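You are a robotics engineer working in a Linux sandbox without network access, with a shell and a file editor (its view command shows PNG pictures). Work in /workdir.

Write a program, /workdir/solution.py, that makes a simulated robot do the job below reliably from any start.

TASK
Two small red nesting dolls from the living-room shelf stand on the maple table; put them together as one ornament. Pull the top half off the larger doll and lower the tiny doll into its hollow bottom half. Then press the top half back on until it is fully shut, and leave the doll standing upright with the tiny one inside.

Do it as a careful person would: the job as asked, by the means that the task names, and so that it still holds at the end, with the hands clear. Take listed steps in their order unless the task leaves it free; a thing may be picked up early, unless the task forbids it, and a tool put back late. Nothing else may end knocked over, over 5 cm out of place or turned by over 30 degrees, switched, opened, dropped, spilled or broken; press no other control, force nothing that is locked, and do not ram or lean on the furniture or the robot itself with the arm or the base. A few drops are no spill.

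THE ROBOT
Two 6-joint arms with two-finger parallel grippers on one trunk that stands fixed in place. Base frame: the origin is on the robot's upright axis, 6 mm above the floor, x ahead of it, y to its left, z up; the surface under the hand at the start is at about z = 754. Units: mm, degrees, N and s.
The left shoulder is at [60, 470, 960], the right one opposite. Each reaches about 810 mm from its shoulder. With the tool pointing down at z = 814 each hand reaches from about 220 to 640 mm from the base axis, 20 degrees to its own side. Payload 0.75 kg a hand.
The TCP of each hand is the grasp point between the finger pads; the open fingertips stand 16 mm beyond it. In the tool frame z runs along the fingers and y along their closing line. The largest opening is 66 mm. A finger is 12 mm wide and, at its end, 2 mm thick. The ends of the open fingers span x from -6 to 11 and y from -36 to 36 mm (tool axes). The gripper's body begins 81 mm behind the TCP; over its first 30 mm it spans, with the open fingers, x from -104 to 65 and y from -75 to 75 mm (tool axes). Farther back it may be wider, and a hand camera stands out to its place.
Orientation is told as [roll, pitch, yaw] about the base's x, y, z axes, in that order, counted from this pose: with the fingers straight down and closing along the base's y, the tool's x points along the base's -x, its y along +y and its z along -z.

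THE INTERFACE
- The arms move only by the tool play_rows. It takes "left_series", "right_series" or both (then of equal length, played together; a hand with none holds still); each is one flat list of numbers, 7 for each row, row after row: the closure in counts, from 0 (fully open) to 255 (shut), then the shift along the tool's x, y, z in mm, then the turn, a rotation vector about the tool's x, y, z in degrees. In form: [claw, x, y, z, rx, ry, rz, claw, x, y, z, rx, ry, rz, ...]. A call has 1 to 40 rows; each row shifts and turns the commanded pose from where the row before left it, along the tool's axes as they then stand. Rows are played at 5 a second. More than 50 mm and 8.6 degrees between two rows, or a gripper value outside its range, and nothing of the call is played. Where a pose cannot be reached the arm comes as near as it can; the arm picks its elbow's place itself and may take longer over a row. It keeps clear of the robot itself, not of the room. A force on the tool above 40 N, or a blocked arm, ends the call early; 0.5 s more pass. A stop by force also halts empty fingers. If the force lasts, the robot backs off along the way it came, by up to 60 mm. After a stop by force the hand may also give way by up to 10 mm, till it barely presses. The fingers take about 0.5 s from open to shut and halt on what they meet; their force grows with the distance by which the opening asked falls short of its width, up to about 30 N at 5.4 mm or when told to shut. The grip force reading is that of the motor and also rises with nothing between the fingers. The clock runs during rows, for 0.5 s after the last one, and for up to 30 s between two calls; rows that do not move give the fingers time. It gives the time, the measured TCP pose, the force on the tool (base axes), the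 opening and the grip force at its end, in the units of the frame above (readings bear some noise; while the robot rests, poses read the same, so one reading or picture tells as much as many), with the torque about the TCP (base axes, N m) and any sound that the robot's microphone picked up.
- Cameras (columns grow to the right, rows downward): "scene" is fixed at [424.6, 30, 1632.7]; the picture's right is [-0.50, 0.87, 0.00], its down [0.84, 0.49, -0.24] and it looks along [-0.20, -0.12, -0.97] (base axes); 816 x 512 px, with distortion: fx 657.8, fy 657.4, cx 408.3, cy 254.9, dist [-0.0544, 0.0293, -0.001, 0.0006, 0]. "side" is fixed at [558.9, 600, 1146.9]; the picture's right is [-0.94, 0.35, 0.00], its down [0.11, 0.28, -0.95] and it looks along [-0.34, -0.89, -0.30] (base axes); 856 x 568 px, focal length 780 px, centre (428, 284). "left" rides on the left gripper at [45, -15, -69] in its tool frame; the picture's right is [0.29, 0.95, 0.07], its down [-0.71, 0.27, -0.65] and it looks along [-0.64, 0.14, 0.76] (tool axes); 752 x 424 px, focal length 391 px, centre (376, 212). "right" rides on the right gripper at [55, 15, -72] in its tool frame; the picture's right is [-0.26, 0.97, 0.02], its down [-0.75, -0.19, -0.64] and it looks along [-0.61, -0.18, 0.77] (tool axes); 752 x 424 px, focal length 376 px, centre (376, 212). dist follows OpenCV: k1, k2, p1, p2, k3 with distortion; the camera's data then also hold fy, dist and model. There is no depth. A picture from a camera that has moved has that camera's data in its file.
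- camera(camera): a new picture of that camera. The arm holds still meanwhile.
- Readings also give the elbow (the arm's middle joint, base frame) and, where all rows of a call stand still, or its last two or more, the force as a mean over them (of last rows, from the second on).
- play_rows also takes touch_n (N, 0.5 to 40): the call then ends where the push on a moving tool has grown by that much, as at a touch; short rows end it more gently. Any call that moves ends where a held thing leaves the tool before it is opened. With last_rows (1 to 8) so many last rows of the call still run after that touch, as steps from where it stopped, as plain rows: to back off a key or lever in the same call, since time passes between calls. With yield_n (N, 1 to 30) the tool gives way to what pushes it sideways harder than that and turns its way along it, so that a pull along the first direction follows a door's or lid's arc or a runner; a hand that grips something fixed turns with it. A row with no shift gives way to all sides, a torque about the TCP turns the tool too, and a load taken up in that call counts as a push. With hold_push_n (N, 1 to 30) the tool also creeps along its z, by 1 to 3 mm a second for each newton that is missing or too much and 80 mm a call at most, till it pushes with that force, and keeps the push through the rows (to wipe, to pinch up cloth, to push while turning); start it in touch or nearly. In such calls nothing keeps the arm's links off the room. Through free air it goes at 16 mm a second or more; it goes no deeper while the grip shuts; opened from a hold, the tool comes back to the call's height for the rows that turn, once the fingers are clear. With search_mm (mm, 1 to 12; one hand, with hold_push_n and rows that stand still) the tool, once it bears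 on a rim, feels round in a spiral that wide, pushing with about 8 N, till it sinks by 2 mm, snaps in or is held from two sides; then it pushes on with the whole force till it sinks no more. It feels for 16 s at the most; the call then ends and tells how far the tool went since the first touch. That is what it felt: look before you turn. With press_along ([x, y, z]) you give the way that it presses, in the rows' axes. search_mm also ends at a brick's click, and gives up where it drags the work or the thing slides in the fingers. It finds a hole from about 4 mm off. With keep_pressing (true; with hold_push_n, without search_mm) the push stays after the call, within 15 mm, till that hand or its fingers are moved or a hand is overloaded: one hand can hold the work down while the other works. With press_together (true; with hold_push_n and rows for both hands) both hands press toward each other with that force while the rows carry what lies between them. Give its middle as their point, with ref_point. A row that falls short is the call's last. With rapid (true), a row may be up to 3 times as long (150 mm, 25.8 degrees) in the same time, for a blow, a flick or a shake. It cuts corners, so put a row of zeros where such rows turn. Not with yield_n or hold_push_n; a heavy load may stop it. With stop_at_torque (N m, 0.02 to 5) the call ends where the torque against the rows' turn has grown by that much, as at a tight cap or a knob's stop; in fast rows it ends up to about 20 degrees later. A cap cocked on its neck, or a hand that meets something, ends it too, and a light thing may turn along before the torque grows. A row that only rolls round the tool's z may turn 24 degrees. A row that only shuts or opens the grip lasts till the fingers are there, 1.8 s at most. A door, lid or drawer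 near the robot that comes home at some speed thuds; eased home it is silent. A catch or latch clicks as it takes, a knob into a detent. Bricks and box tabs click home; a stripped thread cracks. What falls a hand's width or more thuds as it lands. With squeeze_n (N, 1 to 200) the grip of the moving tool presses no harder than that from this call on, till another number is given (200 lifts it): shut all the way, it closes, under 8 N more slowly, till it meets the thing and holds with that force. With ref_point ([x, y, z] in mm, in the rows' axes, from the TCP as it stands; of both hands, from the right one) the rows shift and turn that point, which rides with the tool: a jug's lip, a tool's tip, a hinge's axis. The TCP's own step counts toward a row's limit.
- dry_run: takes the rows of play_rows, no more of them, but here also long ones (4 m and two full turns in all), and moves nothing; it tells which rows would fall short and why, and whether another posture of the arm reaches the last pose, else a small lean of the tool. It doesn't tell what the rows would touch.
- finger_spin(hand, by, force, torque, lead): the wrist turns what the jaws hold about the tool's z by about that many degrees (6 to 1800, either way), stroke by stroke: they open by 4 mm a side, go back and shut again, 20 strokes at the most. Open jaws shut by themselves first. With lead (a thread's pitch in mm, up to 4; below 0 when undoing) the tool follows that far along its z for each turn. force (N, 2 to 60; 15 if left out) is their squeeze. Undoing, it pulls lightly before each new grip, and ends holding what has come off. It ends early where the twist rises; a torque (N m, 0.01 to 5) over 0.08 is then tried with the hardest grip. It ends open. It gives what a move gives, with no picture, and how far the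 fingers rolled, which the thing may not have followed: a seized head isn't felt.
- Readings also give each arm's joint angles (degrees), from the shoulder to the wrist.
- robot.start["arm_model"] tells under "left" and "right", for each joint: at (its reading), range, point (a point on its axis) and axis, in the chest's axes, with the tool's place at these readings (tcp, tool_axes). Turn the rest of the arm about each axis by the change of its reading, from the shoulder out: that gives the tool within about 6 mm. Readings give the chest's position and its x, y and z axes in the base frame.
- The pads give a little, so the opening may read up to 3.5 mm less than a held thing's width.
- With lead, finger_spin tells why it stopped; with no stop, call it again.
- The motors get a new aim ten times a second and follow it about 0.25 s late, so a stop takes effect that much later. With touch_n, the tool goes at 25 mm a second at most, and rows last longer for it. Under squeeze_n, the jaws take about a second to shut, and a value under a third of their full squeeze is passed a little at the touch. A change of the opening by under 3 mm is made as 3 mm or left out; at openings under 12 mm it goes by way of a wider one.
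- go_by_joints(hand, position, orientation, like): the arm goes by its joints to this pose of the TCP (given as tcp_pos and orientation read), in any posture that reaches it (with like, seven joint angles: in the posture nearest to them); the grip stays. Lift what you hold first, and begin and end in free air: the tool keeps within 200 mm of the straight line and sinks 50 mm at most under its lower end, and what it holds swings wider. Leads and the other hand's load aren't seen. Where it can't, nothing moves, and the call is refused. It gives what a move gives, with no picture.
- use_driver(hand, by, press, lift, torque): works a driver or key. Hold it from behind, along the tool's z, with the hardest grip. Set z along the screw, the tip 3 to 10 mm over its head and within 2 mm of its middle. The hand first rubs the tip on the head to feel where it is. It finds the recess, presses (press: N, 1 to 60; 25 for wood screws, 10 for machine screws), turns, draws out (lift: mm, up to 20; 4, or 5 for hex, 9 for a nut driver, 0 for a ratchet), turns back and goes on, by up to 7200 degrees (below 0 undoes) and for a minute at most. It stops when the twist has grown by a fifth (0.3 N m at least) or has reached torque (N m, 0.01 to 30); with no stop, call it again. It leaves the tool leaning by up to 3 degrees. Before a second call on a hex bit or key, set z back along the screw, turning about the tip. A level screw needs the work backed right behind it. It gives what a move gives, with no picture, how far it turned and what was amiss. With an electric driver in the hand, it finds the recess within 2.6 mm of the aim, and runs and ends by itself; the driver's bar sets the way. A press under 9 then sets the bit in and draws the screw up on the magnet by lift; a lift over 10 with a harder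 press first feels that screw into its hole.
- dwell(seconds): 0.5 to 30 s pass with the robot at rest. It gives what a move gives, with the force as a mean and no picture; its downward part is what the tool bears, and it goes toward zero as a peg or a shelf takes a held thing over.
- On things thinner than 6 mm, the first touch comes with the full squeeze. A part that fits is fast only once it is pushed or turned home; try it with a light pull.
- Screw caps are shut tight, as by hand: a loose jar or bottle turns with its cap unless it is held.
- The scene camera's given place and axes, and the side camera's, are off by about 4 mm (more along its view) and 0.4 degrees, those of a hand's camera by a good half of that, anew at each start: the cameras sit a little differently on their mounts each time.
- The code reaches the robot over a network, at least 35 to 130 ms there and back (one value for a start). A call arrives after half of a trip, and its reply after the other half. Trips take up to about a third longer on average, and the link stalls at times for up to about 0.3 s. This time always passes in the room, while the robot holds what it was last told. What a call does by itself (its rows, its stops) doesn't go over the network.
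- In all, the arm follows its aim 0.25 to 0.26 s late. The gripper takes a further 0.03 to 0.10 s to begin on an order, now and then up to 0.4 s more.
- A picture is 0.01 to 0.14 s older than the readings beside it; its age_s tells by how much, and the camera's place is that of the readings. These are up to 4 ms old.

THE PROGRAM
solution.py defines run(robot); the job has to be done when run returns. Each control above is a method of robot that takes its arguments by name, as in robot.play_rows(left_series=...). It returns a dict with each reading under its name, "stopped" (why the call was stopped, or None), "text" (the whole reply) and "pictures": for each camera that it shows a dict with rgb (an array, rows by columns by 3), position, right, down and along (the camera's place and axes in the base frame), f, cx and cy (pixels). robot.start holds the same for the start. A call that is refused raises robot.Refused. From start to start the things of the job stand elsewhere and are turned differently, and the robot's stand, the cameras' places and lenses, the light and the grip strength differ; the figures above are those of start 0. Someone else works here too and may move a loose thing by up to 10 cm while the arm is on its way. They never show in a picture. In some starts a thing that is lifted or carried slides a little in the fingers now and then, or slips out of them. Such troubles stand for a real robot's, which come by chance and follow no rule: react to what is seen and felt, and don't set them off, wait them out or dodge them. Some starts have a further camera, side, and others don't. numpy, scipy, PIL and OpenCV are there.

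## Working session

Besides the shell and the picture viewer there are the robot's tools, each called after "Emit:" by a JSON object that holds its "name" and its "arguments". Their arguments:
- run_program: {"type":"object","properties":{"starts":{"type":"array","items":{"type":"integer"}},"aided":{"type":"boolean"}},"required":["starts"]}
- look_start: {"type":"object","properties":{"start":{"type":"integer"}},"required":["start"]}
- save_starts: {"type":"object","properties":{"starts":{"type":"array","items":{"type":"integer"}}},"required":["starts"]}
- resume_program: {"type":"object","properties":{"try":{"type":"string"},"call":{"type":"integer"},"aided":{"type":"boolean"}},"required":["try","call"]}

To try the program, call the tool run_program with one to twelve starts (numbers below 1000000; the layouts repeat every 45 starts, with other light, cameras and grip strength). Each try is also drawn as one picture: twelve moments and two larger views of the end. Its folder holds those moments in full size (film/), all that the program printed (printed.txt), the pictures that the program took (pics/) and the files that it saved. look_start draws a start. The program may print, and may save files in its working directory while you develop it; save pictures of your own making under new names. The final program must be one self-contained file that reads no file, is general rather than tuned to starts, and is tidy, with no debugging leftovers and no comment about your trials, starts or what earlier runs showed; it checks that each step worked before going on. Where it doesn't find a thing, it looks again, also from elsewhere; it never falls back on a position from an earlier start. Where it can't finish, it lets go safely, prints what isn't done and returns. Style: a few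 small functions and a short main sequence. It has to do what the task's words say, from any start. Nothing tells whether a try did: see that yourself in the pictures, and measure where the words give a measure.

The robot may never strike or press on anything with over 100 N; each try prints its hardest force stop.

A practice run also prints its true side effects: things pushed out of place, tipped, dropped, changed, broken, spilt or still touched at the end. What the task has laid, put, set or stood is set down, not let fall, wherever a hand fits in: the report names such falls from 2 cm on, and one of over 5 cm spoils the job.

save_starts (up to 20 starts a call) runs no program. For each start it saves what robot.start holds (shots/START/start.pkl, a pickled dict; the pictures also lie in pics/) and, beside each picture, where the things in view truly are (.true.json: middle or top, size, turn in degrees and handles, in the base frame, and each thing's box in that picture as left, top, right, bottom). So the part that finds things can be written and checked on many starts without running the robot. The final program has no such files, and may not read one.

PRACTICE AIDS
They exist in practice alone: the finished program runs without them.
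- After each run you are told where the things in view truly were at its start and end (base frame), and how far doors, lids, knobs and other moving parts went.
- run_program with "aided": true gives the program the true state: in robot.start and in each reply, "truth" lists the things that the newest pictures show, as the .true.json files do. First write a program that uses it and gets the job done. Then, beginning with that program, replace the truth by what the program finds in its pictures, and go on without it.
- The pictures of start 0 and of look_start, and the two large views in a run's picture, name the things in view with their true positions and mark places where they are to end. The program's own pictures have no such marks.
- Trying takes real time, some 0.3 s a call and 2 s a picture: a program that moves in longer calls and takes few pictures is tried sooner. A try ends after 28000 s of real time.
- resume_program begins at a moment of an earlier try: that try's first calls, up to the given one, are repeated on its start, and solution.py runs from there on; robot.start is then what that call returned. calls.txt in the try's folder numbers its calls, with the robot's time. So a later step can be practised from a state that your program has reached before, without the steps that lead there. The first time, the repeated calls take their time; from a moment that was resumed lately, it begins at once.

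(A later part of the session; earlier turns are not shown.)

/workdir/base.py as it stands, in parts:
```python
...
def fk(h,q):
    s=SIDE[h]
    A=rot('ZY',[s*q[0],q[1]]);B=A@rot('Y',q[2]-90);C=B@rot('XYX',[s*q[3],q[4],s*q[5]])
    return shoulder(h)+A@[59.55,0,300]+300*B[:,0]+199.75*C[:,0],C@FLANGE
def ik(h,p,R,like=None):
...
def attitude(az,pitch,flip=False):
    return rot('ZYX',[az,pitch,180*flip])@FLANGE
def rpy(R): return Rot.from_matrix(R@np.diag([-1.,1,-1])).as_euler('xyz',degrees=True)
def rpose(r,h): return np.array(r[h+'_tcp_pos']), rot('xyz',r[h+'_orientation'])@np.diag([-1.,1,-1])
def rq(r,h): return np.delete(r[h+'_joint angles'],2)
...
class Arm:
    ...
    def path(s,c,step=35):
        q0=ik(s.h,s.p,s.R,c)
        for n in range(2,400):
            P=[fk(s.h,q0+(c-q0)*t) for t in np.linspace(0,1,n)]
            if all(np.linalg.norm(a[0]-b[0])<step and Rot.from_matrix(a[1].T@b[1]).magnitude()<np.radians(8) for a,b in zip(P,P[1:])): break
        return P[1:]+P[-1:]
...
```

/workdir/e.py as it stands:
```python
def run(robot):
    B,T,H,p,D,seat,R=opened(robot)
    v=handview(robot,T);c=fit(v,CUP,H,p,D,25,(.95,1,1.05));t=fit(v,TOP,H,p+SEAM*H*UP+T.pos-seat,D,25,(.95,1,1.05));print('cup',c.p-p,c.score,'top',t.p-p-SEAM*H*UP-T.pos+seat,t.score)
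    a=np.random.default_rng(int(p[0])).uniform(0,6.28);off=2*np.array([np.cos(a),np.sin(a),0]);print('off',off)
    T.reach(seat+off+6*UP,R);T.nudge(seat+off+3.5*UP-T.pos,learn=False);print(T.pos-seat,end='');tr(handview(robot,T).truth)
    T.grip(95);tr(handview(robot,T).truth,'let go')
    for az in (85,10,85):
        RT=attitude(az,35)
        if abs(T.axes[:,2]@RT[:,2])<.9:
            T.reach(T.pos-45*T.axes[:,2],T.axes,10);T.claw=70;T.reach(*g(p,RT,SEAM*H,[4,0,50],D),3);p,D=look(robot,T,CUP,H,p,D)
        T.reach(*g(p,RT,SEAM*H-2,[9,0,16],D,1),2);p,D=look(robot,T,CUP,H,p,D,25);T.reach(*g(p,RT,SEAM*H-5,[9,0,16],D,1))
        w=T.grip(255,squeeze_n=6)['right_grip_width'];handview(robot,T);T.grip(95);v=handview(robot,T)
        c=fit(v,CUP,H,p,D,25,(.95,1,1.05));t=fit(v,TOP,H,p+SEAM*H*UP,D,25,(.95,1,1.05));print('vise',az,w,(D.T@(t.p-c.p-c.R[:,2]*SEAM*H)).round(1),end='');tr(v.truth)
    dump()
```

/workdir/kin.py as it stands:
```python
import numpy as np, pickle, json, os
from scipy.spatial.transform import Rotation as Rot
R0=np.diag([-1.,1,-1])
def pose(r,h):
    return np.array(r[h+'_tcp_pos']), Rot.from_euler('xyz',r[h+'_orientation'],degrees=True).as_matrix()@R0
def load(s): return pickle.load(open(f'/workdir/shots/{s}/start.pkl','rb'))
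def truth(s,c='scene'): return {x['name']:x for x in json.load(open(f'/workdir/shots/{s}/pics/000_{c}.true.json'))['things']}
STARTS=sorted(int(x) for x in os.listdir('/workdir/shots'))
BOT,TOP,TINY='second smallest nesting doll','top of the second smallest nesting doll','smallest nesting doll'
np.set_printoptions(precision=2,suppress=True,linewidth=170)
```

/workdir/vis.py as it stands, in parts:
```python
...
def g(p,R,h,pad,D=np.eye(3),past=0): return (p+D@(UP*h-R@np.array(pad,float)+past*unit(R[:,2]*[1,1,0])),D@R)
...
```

```bash
cd /workdir && cat > an.py <<'EOF'
exec(open('base.py').read());exec(open('vis.py').read())
LOG=pickle.load(open('runs/021_start5/log.pkl','rb'))
f=LOG[1]['fits'][0][4];p,R=g(f[1],attitude(-95,35),9.6,[4,0,36],f[2])
for i in (0,2,3,4):
    r=LOG[i]['r'];q=rq(r,'left');print(i,q,ik('left',*rpose(r,'left'),q),ik('left',p,R,q),fk('left',q)[0],r['left_tcp_pos'],r['left_orientation'],rpy(fk('left',q)[1]))
LOG=pickle.load(open('runs/017_start5/log.pkl','rb'))
for i in (0,2,3):
    r=LOG[i]['r'];q=rq(r,'left');print(i,q,ik('left',*rpose(r,'left'),q),ik('left',p,R,q),fk('left',q)[0],r['left_tcp_pos'],r['left_orientation'],rpy(fk('left',q)[1]))
EOF
python an.py; sed -n '/^def look/,/^def pull/p' runs/021_start5/solution.py; grep -n "^def g(" runs/021_start5/solution.py
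```

```text
0 [  21.    38.8   99.  -105.3  -53.9   51.9] [  21.     38.8    98.95 -105.21  -54.01   51.86] [  24.86   44.38   93.66 -104.76  -48.91   51.66] [455.52 151.42 818.45] [455.6, 151.1, 819.0] [1.1, -54.7, -95.4] [  1.08 -54.56 -95.36]
2 [  24.9   43.9   94.4 -105.   -59.5   51.6] [  24.89   43.94   94.42 -104.83  -59.53   51.57] [  24.86   44.38   93.66 -104.76  -48.91   51.66] [429.63 115.14 805.55] [429.7, 115.0, 805.5] [-4.1, -58.2, -98.4] [ -3.97 -58.09 -98.61]
3 [  24.9   44.3   94.  -104.9  -59.9   51.7] [  24.9    44.32   94.07 -104.79  -59.84   51.67] [  24.86   44.38   93.66 -104.76  -48.91   51.66] [429.76 114.24 804.77] [429.7, 114.3, 804.4] [-4.6, -58.4, -98.1] [ -4.51 -58.4  -98.28]
4 [  24.9   44.4   93.8 -104.9  -60.    51.9] [  24.89   44.41   93.7  -104.94  -60.05   51.96] [  24.86   44.38   93.66 -104.76  -48.91   51.66] [430.27 113.82 804.93] [430.6, 113.7, 805.3] [-4.7, -58.5, -98.1] [ -4.73 -58.47 -98.05]
0 [  21.7   37.9   98.7 -107.7  -52.6   54.7] [  21.67   37.91   98.73 -107.59  -52.66   54.68] [  24.86   44.38   93.66 -104.76  -48.91   51.66] [455.39 149.95 820.87] [455.4, 150.0, 821.0] [0.9, -52.7, -95.1] [  1.01 -52.6  -95.25]
2 [  25.4   43.7   93.5 -107.   -48.    53.9] [  25.46   43.68   93.52 -106.87  -47.92   53.86] [  24.86   44.38   93.66 -104.76  -48.91   51.66] [462.63 121.67 788.07] [462.6, 121.2, 788.2] [4.5, -50.2, -98.6] [  4.45 -50.17 -98.62]
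3 [  25.4   43.7   93.4 -107.1  -47.3   54. ] [  25.42   43.76   93.41 -107.04  -47.4    53.95] [  24.86   44.38   93.66 -104.76  -48.91   51.66] [465.15 122.3  787.37] [464.6, 122.1, 787.0] [4.9, -49.8, -98.6] [  5.03 -49.73 -98.63]
def look(robot,a,part,H,p,D=np.eye(3),w=100):
    f=fit(handview(robot,a),part,H,p,D,w)
    if f.score<.33: dump();raise Exception('bad fit')
    return f.p,f.R
def close_in(robot,a,part,H,p,R,h,past):
    pad=[9,0,16];tall=H*part.scale*(part.high-part.low)
    a.joints(*g(p,R,.6*tall,[-18,0,60]));p,D=look(robot,a,part,H,p)
    a.reach(*g(p,R,h+3,[4,0,36],D),2);p,D=look(robot,a,part,H,p,D,40)
    a.reach(*g(p,R,h+2,pad,D,past),2);p,D=look(robot,a,part,H,p,D,25)
    print(a.reach(*g(p,R,h,pad,D,past)))
    return p,D
def pull(T,seat,R):
203:def g(p,R,h,pad,D=np.eye(3),past=0): return (p+D@(UP*h-R@np.array(pad,float)+past*unit(R[:,2]*[1,1,0])),D@R)
```

```bash
cd /workdir && python -c "
from kin import *
for s in STARTS:
    r=load(s);a,b=r['left_joint angles'],r['right_joint angles']
    if s<3 or abs(a[4])>10 or abs(b[4])>10: print(s,a,b)
print([j['range'] for j in r['arm_model']['left']['joints']] if 'joints' in r['arm_model']['left'] else r['arm_model']['left'].keys())
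"
```

```text
0 [53.6, 25.5, 0.0, 60.1, 0.1, 95.1, 53.5] [59.8, 10.5, 0.0, 73.2, 0.0, 97.0, 59.8]
1 [60.3, 15.7, 0.0, 68.4, 0.0, 96.8, 60.2] [34.8, 9.0, 0.0, 91.4, -0.1, 80.2, 34.8]
2 [50.0, 6.2, 0.0, 78.7, 0.0, 95.8, 49.9] [53.6, 24.6, 0.0, 65.2, -0.1, 91.0, 53.5]
dict_keys(['at', 'range', 'point', 'axis', 'slides', 'tcp', 'tool_axes'])
```

```bash
cd /workdir && sed -i 's/q0=ik(s.h,s.p,s.R,c)/q0=ik(s.h,s.p,s.R,s.q)/' base.py && sed -i 's/for az in (85,10,85)/for az in (85,10)/' e.py && cat base.py vis.py e_common.py e.py > solution.py
```

```text
(no output)
```

Emit:
{"name": "run_program", "arguments": {"starts": [2,3,5,7,6], "aided": true}}

```text
start 2: the program ran to its end; ended at 71 s after 57 calls; force stops 0; side effects: the hand isn't clear of nesting doll/cap; picture: runs/022_start2/film.png
truly, at the start (base frame, mm): second smallest nesting doll middle [408.0, 71.0, 772.0], turned 102.0 degrees; smallest nesting doll middle [292.0, -84.0, 777.0], turned 177.0 degrees; top of the second smallest nesting doll middle [408.0, 71.0, 800.0], turned 102.0 degrees; poetry book middle [551.0, -196.0, 791.0], turned 114.0 degrees; travel book middle [551.0, -196.0, 770.0], turned 127.0 degrees; tumbler middle [496.0, 428.0, 804.0], turned 148.0 degrees; tea timer middle [654.0, 300.0, 820.0], turned 82.0 degrees
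truly, at the end (base frame, mm): second smallest nesting doll middle [406.0, 70.0, 772.0], turned 101.0 degrees; smallest nesting doll middle [292.0, -84.0, 777.0], turned 177.0 degrees; top of the second smallest nesting doll middle [407.0, 4.0, 774.0], turned -102.0 degrees; tumbler middle [496.0, 428.0, 804.0], turned 148.0 degrees; poetry book middle [551.0, -196.0, 791.0], turned 114.0 degrees; travel book middle [551.0, -196.0, 770.0], turned 127.0 degrees; tea timer middle [654.0, 300.0, 820.0], turned 82.0 degrees; mug middle [590.0, 479.0, 805.0], turned -112.0 degrees
58.0
[-0.5   0.27  0.33]
[-0.09 -0.11 -0.17]
 right 29.4 at [413.2  55.2 802.3] F [-1.9, -3.1, 0.3] w 31.3 32.5
HEARD pop
 pulled 3 [-1.3 -1.3  9.5] 31.0
cup [-0.87 -1.67  1.66] 0.7692307692307693 top [-1.95  0.36  0.66] 0.8947368421052632
off [ 1.91 -0.59  0.  ]
[ 2.1 -1.2  3.9] [('sec', [406, 69, 772], 0, 100), ('top', [409, 69, 803], 2, 100)]
let go [('sec', [406, 69, 772], 0, 100), ('top', [411, 70, 802], 6, 99)]
vise 85 31.7 [ 3.3 -3.6 -4.1] [('sec', [406, 70, 772], 0, 101), ('top', [399, 7, 773], 178, -102)]
vise 10 32.4 [19.9 -0.5 -2.7] [('sec', [406, 70, 772], 0, 101), ('top', [407, 4, 774], 180, -102)]

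start 3: the program ran to its end; ended at 86 s after 69 calls; force stops 0; side effects: nesting doll is still touched; picture: runs/022_start3/film.png
truly, at the start (base frame, mm): second smallest nesting doll middle [439.0, 79.0, 765.0], turned 104.0 degrees; smallest nesting doll middle [330.0, 89.0, 769.0], turned -172.0 degrees; top of the second smallest nesting doll middle [439.0, 79.0, 791.0], turned 104.0 degrees; poetry book middle [624.0, -229.0, 784.0], turned 37.0 degrees; tumbler middle [527.0, 443.0, 797.0], turned 49.0 degrees; travel book middle [625.0, -230.0, 763.0], turned 50.0 degrees
truly, at the end (base frame, mm): second smallest nesting doll middle [435.0, 76.0, 765.0], turned 104.0 degrees; smallest nesting doll middle [330.0, 89.0, 769.0], turned -171.0 degrees; top of the second smallest nesting doll middle [462.0, 130.0, 763.0], turned -109.0 degrees; tumbler middle [527.0, 443.0, 797.0], turned 49.0 degrees; tea timer middle [674.0, 345.0, 814.0], turned 103.0 degrees; poetry book middle [624.0, -229.0, 784.0], turned 37.0 degrees; travel book middle [625.0, -230.0, 763.0], turned 50.0 degrees; mug middle [543.0, 555.0, 799.0], turned -173.0 degrees; teaspoon middle [676.0, 478.0, 758.0], turned 72.0 degrees
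55.0
[-0.52  0.35  0.11]
[0.61 0.17 0.45]
 right 34.1 at [435.9  76.  790.5] F [1.2, 0.4, 1.0] w 29.2 24.4
HEARD pop
 pulled 3 [-0.8 -0.4 10.2] 29.2
cup [-0.86 -5.11  1.72] 0.16290726817042608 top [-2.62 -3.27  0.55] 0.978021978021978
off [ 1.98 -0.3   0.  ]
[ 2.9 -0.4  4.9] [('sec', [439, 77, 765], 0, 104), ('top', [443, 79, 796], 1, 105)]
let go [('sec', [436, 77, 765], 0, 104), ('top', [451, 87, 786], 45, 109)]
vise 85 30.6 [ 2.4 -0.1 -3.7] [('sec', [435, 77, 765], 0, 104), ('top', [462, 130, 763], 106, -109)]
vise 10 30.6 [-2.4  4.2  3.7] [('sec', [435, 76, 765], 0, 104), ('top', [462, 130, 763], 106, -109)]

start 5: the program ran to its end; ended at 90 s after 68 calls; force stops 0; side effects: the hand isn't clear of nesting doll; picture: runs/022_start5/film.png
truly, at the start (base frame, mm): second smallest nesting doll middle [446.0, 92.0, 780.0], turned 103.0 degrees; smallest nesting doll middle [366.0, 51.0, 785.0], turned 51.0 degrees; top of the second smallest nesting doll middle [446.0, 92.0, 808.0], turned 103.0 degrees; tea timer middle [637.0, 326.0, 828.0], turned 46.0 degrees; poetry book middle [632.0, -234.0, 798.0], turned 49.0 degrees; travel book middle [632.0, -234.0, 777.0], turned 62.0 degrees; tumbler middle [628.0, 419.0, 811.0], turned 40.0 degrees
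truly, at the end (base frame, mm): second smallest nesting doll middle [447.0, 87.0, 780.0], turned 98.0 degrees; smallest nesting doll middle [366.0, 51.0, 785.0], turned 51.0 degrees; top of the second smallest nesting doll middle [446.0, 87.0, 809.0], turned 92.0 degrees; tea timer middle [637.0, 326.0, 828.0], turned 46.0 degrees; tumbler middle [628.0, 419.0, 811.0], turned 40.0 degrees; poetry book middle [632.0, -234.0, 798.0], turned 49.0 degrees; travel book middle [632.0, -234.0, 777.0], turned 62.0 degrees; mug middle [581.0, 539.0, 813.0], turned -163.0 degrees; mug middle [497.0, 659.0, 813.0], turned -173.0 degrees
59.0
[-0.45  0.23 -0.31]
[-0.54  0.55  0.52]
HEARD pop
 right 35.8 at [440.4  89.8 812.9] F [2.7, 2.4, 0.4] w 30.4 30.7
 pulled 2 [-0.1 -0.1  6.9] 30.4
cup [ 0.53 -1.05 -0.14] 0.6641604010025063 top [0.33 0.51 1.25] 0.9578947368421052
off [ 1.98 -0.3   0.  ]
[ 2.8 -1.   3.9] [('sec', [446, 92, 780], 0, 103), ('top', [449, 91, 813], 0, 104)]
let go [('sec', [446, 92, 780], 0, 104), ('top', [450, 90, 810], 7, 105)]
vise 85 33.2 [1.  1.9 0.6] [('sec', [449, 87, 780], 0, 98), ('top', [449, 87, 809], 0, 93)]
vise 10 33.2 [-0.1 -0.1  1.1] [('sec', [447, 87, 780], 0, 98), ('top', [446, 87, 809], 0, 92)]

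start 7: the program ran to its end; ended at 107 s after 81 calls; force stops 1, the hardest at 40 N; side effects: the hand isn't clear of nesting doll; picture: runs/022_start7/film.png
truly, at the start (base frame, mm): second smallest nesting doll middle [501.0, 92.0, 777.0], turned 90.0 degrees; smallest nesting doll middle [436.0, 24.0, 781.0], turned 151.0 degrees; top of the second smallest nesting doll middle [501.0, 92.0, 802.0], turned 90.0 degrees
truly, at the end (base frame, mm): second smallest nesting doll middle [514.0, 70.0, 777.0], turned 110.0 degrees; smallest nesting doll middle [415.0, 59.0, 773.0], turned -5.0 degrees; top of the second smallest nesting doll middle [555.0, 122.0, 776.0], turned 114.0 degrees; tea timer middle [733.0, 249.0, 827.0], turned 130.0 degrees; tumbler middle [695.0, 341.0, 810.0], turned 57.0 degrees; travel book middle [642.0, -280.0, 776.0], turned 114.0 degrees; poetry book middle [642.0, -280.0, 797.0], turned 101.0 degrees; mug middle [713.0, 468.0, 812.0], turned -119.0 degrees
52.0
[-0.8  -0.14 -0.02]
[ 0.55 -0.39  0.21]
 right 38.1 at [501.1  84.4 799.7] F [-6.6, -5.6, 1.7] w 27.8 31.8
STOPPED stopped in row 3 (right hand): the force on the tool passed its limit at 40 N (the reading
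HEARD pop
 pulled 5 [-1.  -1.2 13.6] 27.8
cup [-1.3  -4.05 -0.93] 0.625 top [ 1.03 -0.8   0.05] 1.0
off [ 1.87 -0.72  0.  ]
[ 2.2 -0.5  6.1] [('sec', [499, 87, 777], 0, 96), ('top', [506, 89, 808], 6, 98)]
let go [('sec', [498, 87, 777], 0, 96), ('top', [555, 122, 776], 106, 114)]
vise 85 28.1 [-0.5 -2.9 -9.1] [('sec', [500, 87, 777], 0, 97), ('top', [555, 122, 776], 106, 114)]
vise 10 0.0 [ -6.6 -13.  -16.9] [('sec', [514, 70, 777], 0, 110), ('top', [555, 122, 776], 106, 114)]

start 6: the program ran to its end; ended at 100 s after 86 calls; force stops 0; side effects: the hand isn't clear of nesting doll; picture: runs/022_start6/film.png
truly, at the start (base frame, mm): second smallest nesting doll middle [473.0, 72.0, 766.0], turned 84.0 degrees; smallest nesting doll middle [381.0, 7.0, 770.0], turned -143.0 degrees; top of the second smallest nesting doll middle [473.0, 72.0, 793.0], turned 84.0 degrees; poetry book middle [618.0, -256.0, 784.0], turned 119.0 degrees; travel book middle [618.0, -256.0, 763.0], turned 132.0 degrees; tumbler middle [575.0, 430.0, 797.0], turned 47.0 degrees
truly, at the end (base frame, mm): second smallest nesting doll middle [481.0, 62.0, 766.0], turned 74.0 degrees; smallest nesting doll middle [381.0, 7.0, 770.0], turned -143.0 degrees; top of the second smallest nesting doll middle [455.0, 89.0, 763.0], turned 27.0 degrees; tumbler middle [575.0, 430.0, 797.0], turned 47.0 degrees; tea timer middle [732.0, 273.0, 814.0], turned 88.0 degrees; poetry book middle [618.0, -256.0, 784.0], turned 119.0 degrees; travel book middle [618.0, -256.0, 763.0], turned 132.0 degrees; wooden tray middle [908.0, 25.0, 782.0], turned 87.0 degrees
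58.0
[0.35 0.45 0.61]
[-0.01  1.03  1.17]
 right 37.8 at [470.1  64.1 790.2] F [10.5, 9.2, 0.2] w 30.6 27.2
HEARD pop
 pulled 2 [-1.8 -0.6  4.9] 30.6
cup [-0.54 -1.76  0.26] 0.6944444444444444 top [-2.47  0.87  1.49] 1.0
off [ 0.59 -1.91  0.  ]
[ 1.1 -1.4  5.4] [('sec', [471, 71, 766], 0, 84), ('top', [473, 71, 798], 2, 84)]
let go [('sec', [476, 70, 766], 0, 83), ('top', [465, 71, 793], 22, 83)]
vise 85 28.6 [-0.2  8.3 -0.6] [('sec', [482, 68, 766], 0, 71), ('top', [456, 89, 763], 107, 27)]
vise 10 25.8 [-9.6  1.3 -5.3] [('sec', [481, 62, 766], 0, 74), ('top', [455, 89, 763], 106, 27)]
```

```bash
cd /workdir && ls && cat base.py
```

```text
an.py
base.py
crop.py
e.py
e_common.py
e_pull.py
fing.py
kin.py
lg.py
lst.py
mont.py
ov.py
pics
plot.py
prof.py
prof2.py
runs
shots
show.py
solution.py
start0
vis.py
vis_old.py
import numpy as np, cv2, pickle, time
from scipy.spatial.transform import Rotation as Rot
np.set_printoptions(precision=2,suppress=True,linewidth=170)
SIDE={'left':-1,'right':1}
UP=np.array([0,0,1.])
FLANGE=np.array([[0,0,1.],[0,1,0],[-1,0,0]])
LIM=np.array([[-175,175],[-104,70],[2,178],[-175,175],[-105,126],[-175,175.]])
def rot(ax,deg): return Rot.from_euler(ax,deg,degrees=True).as_matrix()
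def shoulder(h): return np.array([60,-470.*SIDE[h],960])
def fk(h,q):
    s=SIDE[h]
    A=rot('ZY',[s*q[0],q[1]]);B=A@rot('Y',q[2]-90);C=B@rot('XYX',[s*q[3],q[4],s*q[5]])
    return shoulder(h)+A@[59.55,0,300]+300*B[:,0]+199.75*C[:,0],C@FLANGE
def ik(h,p,R,like=None):
    s=SIDE[h];w=p-199.75*R[:,2]-shoulder(h);d=np.linalg.norm(w);L=np.hypot(59.55,300)
    if d>L+299.9: return None
    az=np.degrees(np.arctan2(w[1],w[0]));off=np.degrees(np.arctan2(59.55,300))
    q1=np.degrees(np.arccos(w[2]/d)-np.arccos((L*L+d*d-9e4)/(2*L*d)))-off
    q2=180-np.degrees(np.arccos((L*L+9e4-d*d)/(600*L)))+off
    a,b,c=Rot.from_matrix(rot('ZY',[az,q1+q2-90]).T@R@FLANGE.T).as_euler('XYX',degrees=True)
    wr=lambda x:(x+180)%360-180
    c1=np.array([s*az,q1,q2,s*a,b,s*c]);c2=np.array([s*az,q1,q2,wr(s*a+180),-b,wr(s*c+180)])
    if like is None: return c1
    return min((c1,c2),key=lambda q:np.abs(q-like).sum())
def attitude(az,pitch,flip=False):
    return rot('ZYX',[az,pitch,180*flip])@FLANGE
def rpy(R): return Rot.from_matrix(R@np.diag([-1.,1,-1])).as_euler('xyz',degrees=True)
def rpose(r,h): return np.array(r[h+'_tcp_pos']), rot('xyz',r[h+'_orientation'])@np.diag([-1.,1,-1])
def rq(r,h): return np.delete(r[h+'_joint angles'],2)
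LOG=[];QUIET=False
BAND=np.array([.15,1.15,.36,.17,.23,.15]);SAG=np.array([0,-.55,.06,-.12,-.28,0])
class Arm:
    def __init__(s,robot,h,claw=0):
        s.robot=robot;s.h=h;s.r=robot.start;s.claw=claw;s.sag=SAG.copy();s.band=BAND.copy();s.moves=np.zeros(6)
        s.p,s.R=rpose(s.r,h)
    @property
    def q(s): return ik(s.h,*rpose(s.r,s.h),rq(s.r,s.h))
    @property
    def pos(s): return rpose(s.r,s.h)[0]
    @property
    def axes(s): return rpose(s.r,s.h)[1]
    def rows(s,poses):
        rows=[]
        for p,R in poses:
            t=np.round(s.R.T@(p-s.p),1);r=np.round(Rot.from_matrix(s.R.T@R).as_rotvec(degrees=True),2)
            rows+=[int(s.claw),*t.tolist(),*r.tolist()]
            s.p,s.R=s.p+s.R@t,s.R@Rot.from_rotvec(r,degrees=True).as_matrix()
        return rows
    def note(s,r):
        s.r=r
        if r['stopped']: print('STOPPED',r['stopped'][:90]);s.p,s.R=rpose(r,s.h);s.moves[:]=0
        LOG.append(dict(kind='move',h=s.h,p=s.p,R=s.R,r={k:v for k,v in r.items() if k!='pictures'}))
    def play(s,poses,**kw):
        for i in range(0,len(poses),40):
            s.note(s.robot.play_rows(**{s.h+'_series':s.rows(poses[i:i+40])},**kw))
            if s.r.get('heard'): print('HEARD',s.r['heard'])
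            if s.r['stopped']: break
        return s.r
    def path(s,c,step=35):
        q0=ik(s.h,s.p,s.R,s.q)
        for n in range(2,400):
            P=[fk(s.h,q0+(c-q0)*t) for t in np.linspace(0,1,n)]
            if all(np.linalg.norm(a[0]-b[0])<step and Rot.from_matrix(a[1].T@b[1]).magnitude()<np.radians(8) for a,b in zip(P,P[1:])): break
        return P[1:]+P[-1:]
    def joints(s,p,R,step=35): return s.step(ik(s.h,np.array(p,float),R)-s.q,step)
    def step(s,d,step=10,learn=True,**kw):
        q=s.q;way=np.tanh(d/.05);s.play(s.path(q+d+s.sag+s.band*way,step),**kw)
        if learn and not s.r['stopped']:
            ok=abs(d)>.1;miss=ok*(q+d-s.q);fresh=s.moves==0
            s.sag+=np.where(fresh,miss,.25*np.clip(miss,-.5,.5));s.band=np.clip(s.band+.15*way*~fresh*np.clip(miss,-.5,.5),.3*BAND,2*BAND);s.moves+=ok&(abs(s.q-q)>.1)
    def nudge(s,e,**kw):
        q=s.q;W=np.array([.5,0,.7,1,1,0]);J=np.array([fk(s.h,q+x)[0]-fk(s.h,q)[0] for x in np.eye(6)*.1]).T*10*W
        s.step(W*(J.T@np.linalg.solve(J@J.T+.3*np.eye(3),e)),**kw)
    def reach(s,p,R=None,tol=.9,n=7,step=10):
        gain=1
        for i in range(n):
            e=p-s.pos;q=s.q;was=s.pos
            if (i or R is None) and np.linalg.norm(e)<tol: break
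            if R is not None and (np.linalg.norm(e)>5 or Rot.from_matrix(R.T@s.axes).magnitude()>.03): s.step(ik(s.h,p,R,q)-q,step)
            else: s.nudge(e*gain)
            if s.r['stopped']: dump();raise Exception('stop')
            gain=gain+.5 if np.linalg.norm(s.pos-was)<.25 else 1
        return s.pos-p
    def grip(s,claw,**kw):
        s.claw=claw;return s.play([(s.p,s.R)]*2,**kw)
    def show(s,tag=''):
        print(tag,s.h,s.r['time_s'],'at',s.pos,'F',s.r[s.h+'_force'],'w',s.r[s.h+'_grip_width'],s.r[s.h+'_finger_force'])
def snap(robot,c,tag=''):
    r=robot.camera(camera=c);LOG.append(dict(kind='pic',cam=c,tag=tag,pic=r['pictures'][c],truth=r.get('truth')));return r
def dump(): pickle.dump(LOG,open('log.pkl','wb'))
def both(A,B,PA,PB,**kw):
    r=A.robot.play_rows(**{A.h+'_series':A.rows(PA),B.h+'_series':B.rows(PB)},**kw);A.note(r);B.note(r)
```

```bash
cd /workdir && cat vis.py
```

```text
from collections import namedtuple
from functools import cached_property
from scipy.interpolate import PchipInterpolator
from scipy.ndimage import map_coordinates
def unit(v): return v/np.linalg.norm(v,axis=-1,keepdims=True)
PAD=300
class View:
    def __init__(s,pic,shift=0):
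        s.pic=pic;s.rgb=pic['rgb'];s.eye=np.array(pic['position'])+shift;s.axes=np.array([pic['right'],pic['down'],pic['along']]);s.f=pic['f']
        s.col=cv2.GaussianBlur(s.rgb.astype(np.float32),(0,0),.8)
        s.light=np.maximum(s.col@np.float32([-.3,1.3,0]),-5);s.free=np.ones(s.light.shape,np.uint8)
    def project(s,P):
        c=s.pic;X=(np.atleast_2d(P)-s.eye)@s.axes.T
        x,y=X[:,0]/X[:,2],X[:,1]/X[:,2]
        if 'dist' in c:
            k1,k2,p1,p2,k3=c['dist'];r=x*x+y*y;g=1+r*(k1+r*(k2+r*k3))
            x,y=x*g+2*p1*x*y+p2*(r+2*x*x),y*g+p1*(r+2*y*y)+2*p2*x*y
        return np.c_[c['cx']+c['f']*x,c['cy']+c.get('fy',c['f'])*y]-.5
    def ray(s,u):
        c=s.pic;K=np.array([[c['f'],0,c['cx']],[0,c.get('fy',c['f']),c['cy']],[0,0,1.]])
        return np.r_[cv2.undistortPoints(np.float64([[u]])+.5,K,np.float64(c.get('dist',[0]*5)))[0,0],1]@s.axes
    def at_height(s,u,z):
        d=s.ray(u);return s.eye+d*(z-s.eye[2])/d[2]
    def trace(s,P,N):
        u=s.project(P);return u,unit(s.project(P+.1*N)-u)
    @cached_property
    def slopes(s):
        gy,gx=np.gradient(cv2.GaussianBlur(np.log(s.light+25),(0,0),2));k=s.free/(np.hypot(gx,gy)+.03)
        return np.pad(gx*k,PAD),np.pad(gy*k,PAD)
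    def slide(s,P,N,line,w):
        u,n=s.trace(P,N);gx,gy=s.slopes
        u,n=np.r_[u-2*n*line[:,None],(u+2*n)[line]],np.r_[n,-n[line]]
        ok=((u>w+1-PAD)&(u<np.array(s.light.shape[::-1])+PAD-w-2)).all(1)
        S=np.zeros((2*w+1,2*w+1),np.float32)
        for (x,y),(a,b) in zip(u[ok].round().astype(int)+PAD,n[ok].tolist()): S+=a*gx[y-w:y+w+1,x-w:x+w+1]+b*gy[y-w:y+w+1,x-w:x+w+1]
        iy,ix=np.unravel_index(S.argmax(),S.shape)
        return np.array([ix-w,iy-w])@s.axes[:2]*((P.mean(0)-s.eye)@s.axes[2])/s.f
    def edges(s,P,N,line,w):
        u,n=s.trace(P,N)
        t=np.arange(-w-3,w+3.01,.25);X=u[:,None]+t[:,None]*n[:,None];X=[X[...,1],X[...,0]]
        I=map_coordinates(s.light,X,order=1,mode='nearest');F=map_coordinates(s.free,X,order=0)[:,12:-12]
        g=np.where(line[:,None],I[:,12:-12]-np.maximum(I[:,24:],I[:,:-24]),I[:,16:-8]-I[:,8:-16])*F
        J=np.stack([((s.project(P+d*.1)-u)*n).sum(1)*10 for d in np.eye(3)],1);seen=F[:,F.shape[1]//2]>0
        return np.where(seen&(g.max(1)>6),t[12:-12][g.argmax(1)],1e3),J,seen
def robust(J,e,w,L,x0=0):
    x=np.zeros(len(L))
    for k in (w/2,w/3,w/4):
        W=1/(1+((e-J@x)/k)**2)*(e<99);x=np.linalg.solve(J.T@(W[:,None]*J)+np.diag(L),J.T@(W*e)+np.multiply(L,x0))
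    return x
FINGER=np.array([[-13.6,36.8,-20.3],[-.55,33.2,16],[9.05,33.2,16],[9.05,35.8,16],[16.5,51.4,-20.3]])
def calibrate(r,h):
    p,R=rpose(r,h);v=View(r['pictures'][h]);P=[];N=[]
    for sg in (-1,1):
        F=(FINGER*[1,sg,1])@R.T+p
        for a in (0,1,3):
            q=F[a]+np.linspace(.15,.85,10)[:,None]*(F[a+1]-F[a]);P.append(q);N.append(sg*unit(np.cross(F[a+1]-F[a],q-v.eye)))
    P=np.vstack(P);N=np.vstack(N);line=np.zeros(len(P),bool);t=v.slide(P,N,line,35)
    for w in (16,12,8,5,3):
        e,J,_=v.edges(P+t,N,line,w);t=t+robust(J,e,w,[.05]*3)
    return -R.T@t
def handview(robot,a,tag=''):
    r=snap(robot,a.h,tag);p,R=rpose(a.r,a.h);v=View(r['pictures'][a.h],R@a.cal);w=a.r[a.h+'_grip_width'];LOG[-1].update(p=p,R=R,cal=a.cal,w=w)
    maskf(v,p,R,w);v.truth=r.get('truth');v.log=LOG[-1];return v
def maskf(v,p,R,w):
    for sg in (-1,1):
        F=FINGER-[0,33-w/2,0];F[0]+=(F[0]-F[1]);F[4]+=.7*(F[4]-F[3]);u=v.project((F*[1,sg,1])@R.T+p).round().astype(np.int32)
        cv2.fillPoly(v.free,[u],0);cv2.polylines(v.free,[u],True,0,11)
PZ=[0,.05,.1,.15,.2,.25,.3,.35,.4,.45,.5,.55,.6,.65,.7,.75,.8,.85,.9,.95,.98,.995,1]
PR=[.21,.2264,.2415,.2562,.2698,.2796,.2848,.287,.2862,.2826,.2768,.269,.257,.2418,.229,.2199,.2121,.2008,.1797,.1356,.0863,.043,0]
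ARC=np.r_[0,np.cumsum(np.hypot(np.diff(PZ),np.diff(PR)))];CURVE=PchipInterpolator(ARC,np.c_[PR,PZ])
SEAM=.451
Part=namedtuple('Part','name scale low high')
DOLL,TOP,CUP,TINY=Part('doll',1,0,1),Part('top',1,SEAM,1),Part('cup',1,0,SEAM),Part('tiny',.654,0,1)
Fit=namedtuple('Fit','score p R')
def features(eye,part,H,p,R):
    H=H*part.scale;C=R.T@(eye-p)/H+part.low*UP
    t=np.linspace(*np.interp([part.low+.02,part.high-.002],PZ,ARC),int(60*(part.high-part.low)))
    (r,z),(dr,dz)=CURVE(t).T,unit(CURVE(t,1)).T
    cs=(r*dz-(z-C[2])*dr)/(dz*np.hypot(*C[:2]));ok=np.abs(cs)<1
    d=np.arccos(cs[ok]);a=np.arctan2(C[1],C[0])+np.r_[d,-d];r,z,dr,dz=[np.tile(x[ok],2) for x in (r,z,dr,dz)]
    P=[np.c_[r*np.cos(a),r*np.sin(a),z]];N=[np.c_[dz*np.cos(a),dz*np.sin(a),-dr]];line=[np.zeros(len(a),bool)]
    a=np.arange(0,6.28,.09);out=np.c_[np.cos(a),np.sin(a),0*a]
    for z,way in ((part.low,-1),(.064,0),(.633,0),(part.high,1)):
        if part.low<=z<=min(part.high,.9):
            t=np.interp(z,PZ,ARC);Q=CURVE(t)[0]*out+z*UP;dr,dz=unit(CURVE(t,1));ok=((dz*out-dr*UP)*unit(C-Q)).sum(1)>.1
            P.append(Q[ok]);N.append((way or 1)*unit(np.cross(np.cross(UP,out),Q-C))[ok]);line.append(np.full(ok.sum(),way==0))
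    return (np.vstack(P)-part.low*UP)*H@R.T+p,np.vstack(N)@R.T,np.concatenate(line)
def refine(v,part,H,p,R0,windows=(9,6,4,3,2,3),stiff=3000):
    R=R0
    for w in windows:
        P,N,line=features(v.eye,part,H,p,R);e,J,seen=v.edges(P,N,line,w)
        x=robust(np.c_[J,np.cross(P-p,J)],e,w,[1e-3]*3+[stiff]*3,np.r_[0,0,0,Rot.from_matrix(R0@R.T).as_rotvec()])
        p=p+x[:3];R=Rot.from_rotvec(x[3:]).as_matrix()@R
    return Fit((abs(e)<1.1).sum()/max(seen.sum(),.6*len(e)),p,R)
def fit(v,part,H,p,R=np.eye(3),w=100,ks=(.8,.87,.94,1,1.07,1.15,1.24)):
    best=[]
    for k in ks:
        mid=R[:,2]*H*part.scale*(part.high-part.low)/2
        q=v.eye+(p+mid-v.eye)*k-mid
        for ww in (w,8): q=q+v.slide(*features(v.eye,part,H,q,R),ww)
        best.append(refine(v,part,H,q,R))
    f=max(best,key=lambda b:b.score)
    if hasattr(v,'log'): v.log.setdefault('fits',[]).append((tuple(part),H,p,R,tuple(f)))
    if not QUIET: print('fit',part.name,f.p.round(1),Rot.from_matrix(f.R).as_rotvec(degrees=True)[:2].round(1),round(f.score,2))
    return f
def tr(t,tag=''):
    print(tag,[(x['name'][:3],[int(c) for c in x['centre']],x['tilt'],int(x['yaw'])) for x in t if 'second' in x['name'] or tag=='tiny' and 'doll' in x['name']])
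def jac(h,q):
    p,R=fk(h,q);return np.array([(fk(h,q+d)[0]-p)/1000/np.radians(.01) for d in np.eye(6)*.01]).T
KJ=np.array([3.8,2.5,5,.5,4,1])
def g(p,R,h,pad,D=np.eye(3),past=0): return (p+D@(UP*h-R@np.array(pad,float)+past*unit(R[:,2]*[1,1,0])),D@R)
def true_start(robot):
    t={x['name'][:3]:x for x in robot.start['truth']};d=np.r_[t['sec']['centre'][:2],t['sec']['foot_top_z'][0]];H=t['top']['foot_top_z'][1]-d[2]
    return d,np.r_[t['sma']['centre'][:2],d[2]],H
```

```bash
cd /workdir && cat e_common.py e.py && cat ov.py lg.py kin.py
```

```text
def look(robot,a,part,H,p,D=np.eye(3),w=100):
    f=fit(handview(robot,a),part,H,p,D,w)
    if f.score<.33: dump();raise Exception('bad fit')
    return f.p,f.R
def close_in(robot,a,part,H,p,R,h,past):
    pad=[9,0,16];tall=H*part.scale*(part.high-part.low)
    a.joints(*g(p,R,.6*tall,[-18,0,60]));p,D=look(robot,a,part,H,p)
    a.reach(*g(p,R,h+3,[4,0,36],D),2);p,D=look(robot,a,part,H,p,D,40)
    a.reach(*g(p,R,h+2,pad,D,past),2);p,D=look(robot,a,part,H,p,D,25)
    print(a.reach(*g(p,R,h,pad,D,past)))
    return p,D
def pull(T,seat,R):
    for k in range(12):
        T.step(ik(T.h,seat+UP*(5+3*k),R,T.q)-T.q,3,learn=False)
        if T.pos[2]-seat[2]>4: break
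    print(' pulled',k,T.pos-seat,T.r['right_grip_width'])
def opened(robot):
    global QUIET;QUIET=True
    d,tiny,H=true_start(robot);print(H)
    B=Arm(robot,'left',claw=60);T=Arm(robot,'right',claw=80)
    for a in (B,T): a.cal=calibrate(robot.start,a.h)
    RB=attitude(-95,35);RT=attitude(85,35)
    pB,DB=close_in(robot,B,DOLL,H,d,RB,SEAM*H-20,-1)
    B.grip(255,squeeze_n=6);B.grip(255,squeeze_n=200)
    pT,DT=close_in(robot,T,DOLL,H,d,RT,SEAM*H+3,.5)
    T.grip(255,squeeze_n=6);T.grip(255,squeeze_n=200);T.show()
    seat,R=T.pos,T.axes;pull(T,seat,R);T.reach(seat+12*UP,R,2);B.grip(70);B.reach(B.pos-60*B.axes[:,2],B.axes,20);B.joints([350,300,950],attitude(-40,60))
    return B,T,H,pT,DT,seat,R
def run(robot):
    B,T,H,p,D,seat,R=opened(robot)
    v=handview(robot,T);c=fit(v,CUP,H,p,D,25,(.95,1,1.05));t=fit(v,TOP,H,p+SEAM*H*UP+T.pos-seat,D,25,(.95,1,1.05));print('cup',c.p-p,c.score,'top',t.p-p-SEAM*H*UP-T.pos+seat,t.score)
    a=np.random.default_rng(int(p[0])).uniform(0,6.28);off=2*np.array([np.cos(a),np.sin(a),0]);print('off',off)
    T.reach(seat+off+6*UP,R);T.nudge(seat+off+3.5*UP-T.pos,learn=False);print(T.pos-seat,end='');tr(handview(robot,T).truth)
    T.grip(95);tr(handview(robot,T).truth,'let go')
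    for az in (85,10):
        RT=attitude(az,35)
        if abs(T.axes[:,2]@RT[:,2])<.9:
            T.reach(T.pos-45*T.axes[:,2],T.axes,10);T.claw=70;T.reach(*g(p,RT,SEAM*H,[4,0,50],D),3);p,D=look(robot,T,CUP,H,p,D)
        T.reach(*g(p,RT,SEAM*H-2,[9,0,16],D,1),2);p,D=look(robot,T,CUP,H,p,D,25);T.reach(*g(p,RT,SEAM*H-5,[9,0,16],D,1))
        w=T.grip(255,squeeze_n=6)['right_grip_width'];handview(robot,T);T.grip(95);v=handview(robot,T)
        c=fit(v,CUP,H,p,D,25,(.95,1,1.05));t=fit(v,TOP,H,p+SEAM*H*UP,D,25,(.95,1,1.05));print('vise',az,w,(D.T@(t.p-c.p-c.R[:,2]*SEAM*H)).round(1),end='');tr(v.truth)
    dump()
exec(open('base.py').read());exec(open('vis.py').read())
from mont import mont
import glob,sys
def draw(v,fits,half=None):
    im=cv2.resize(v.rgb[...,::-1].copy(),None,fx=2,fy=2,interpolation=cv2.INTER_CUBIC);U=[]
    for part,H,f in fits:
        P,N,line=features(v.eye,Part(*part),H,f[1],f[2]);e,J,seen=v.edges(P,N,line,3);U.append(v.project(P))
        for u,x,s in zip(U[-1],e,seen): cv2.circle(im,tuple(map(int,np.clip(np.round(u*2+.5),-9999,9999))),1,(255,0,0) if not s else (0,255,0) if abs(x)<1.1 else (0,0,255),-1)
    if U: U=np.vstack(U)*2;c=(U.min(0)+U.max(0))/2;r=half or int(np.clip(np.ptp(U,axis=0).max()*.7,80,420))
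    else: c=np.array([752,340]);r=400
    return cv2.getRectSubPix(im,(2*r,2*r),tuple(map(float,c)))[::-1,::-1].copy()
def hv(m):
    if 'cal' not in m: return View(m['pic'])
    v=View(m['pic'],m['R']@m['cal']);maskf(v,m['p'],m['R'],m['w']);return v
def pics(run): return [m for m in pickle.load(open(sorted(glob.glob('runs/%s*/log.pkl'%run))[-1],'rb')) if m['kind']=='pic']
if __name__=='__main__':
    ims=[];L=[]
    for spec in sys.argv[1:]:
        run,_,sel=spec.partition('@');M=list(enumerate(pics(run)))
        if sel: M=[M[i] for i in np.arange(len(M))[eval('np.r_[%s]'%sel)]]
        for i,m in M:
            F=m.get('fits',[]);ims.append(draw(hv(m),[(f[0],f[1],f[4]) for f in F]) if 'cal' in m else m['pic']['rgb'][...,::-1].copy());L.append('%s %d %s %s'%(run[-3:],i,m['cam'],' '.join('%.2f'%f[4][0] for f in F)))
    c=min(len(ims),4 if len(ims)<=8 else 6);mont(ims,c,min(500,1560//c),'pics/m.png',L)
exec(open('base.py').read())
import sys,glob
LOG=pickle.load(open(sorted(glob.glob('runs/%s*/log.pkl'%sys.argv[1]))[-1],'rb'));np.set_printoptions(precision=1,linewidth=200);k=0
sel=eval('np.s_[%s]'%(sys.argv[2] if len(sys.argv)>2 else ':'))
for i,m in list(enumerate(LOG))[sel]:
    if m['kind']=='move':
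        h=m['h'];r=m['r'];q=rq(r,h);c=ik(h,m['p'],m['R'],q)
        print(i,h[0],r['time_s'],rpose(r,h)[0],'q',q,'lead',None if c is None else c-q,'w',r[h+'_grip_width'],r.get('heard',''),(r['stopped'] or '')[20:70])
    elif m['kind']=='pic':
        print(i,'pic',sum(x['kind']=='pic' for x in LOG[:i]),m['cam'],*['%s %s %s %.2f'%(f[0][0],f[4][1],Rot.from_matrix(f[4][2]).as_rotvec(degrees=True)[:2],f[4][0]) for f in m.get('fits',[])],[(x['name'][:3],[int(c) for c in x['centre']],x['tilt']) for x in m['truth'] or [] if 'doll' in x['name']])
    else: print(i,m.get('text',''))
import numpy as np, pickle, json, os
from scipy.spatial.transform import Rotation as Rot
R0=np.diag([-1.,1,-1])
def pose(r,h):
    return np.array(r[h+'_tcp_pos']), Rot.from_euler('xyz',r[h+'_orientation'],degrees=True).as_matrix()@R0
def load(s): return pickle.load(open(f'/workdir/shots/{s}/start.pkl','rb'))
def truth(s,c='scene'): return {x['name']:x for x in json.load(open(f'/workdir/shots/{s}/pics/000_{c}.true.json'))['things']}
STARTS=sorted(int(x) for x in os.listdir('/workdir/shots'))
BOT,TOP,TINY='second smallest nesting doll','top of the second smallest nesting doll','smallest nesting doll'
np.set_printoptions(precision=2,suppress=True,linewidth=170)
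```

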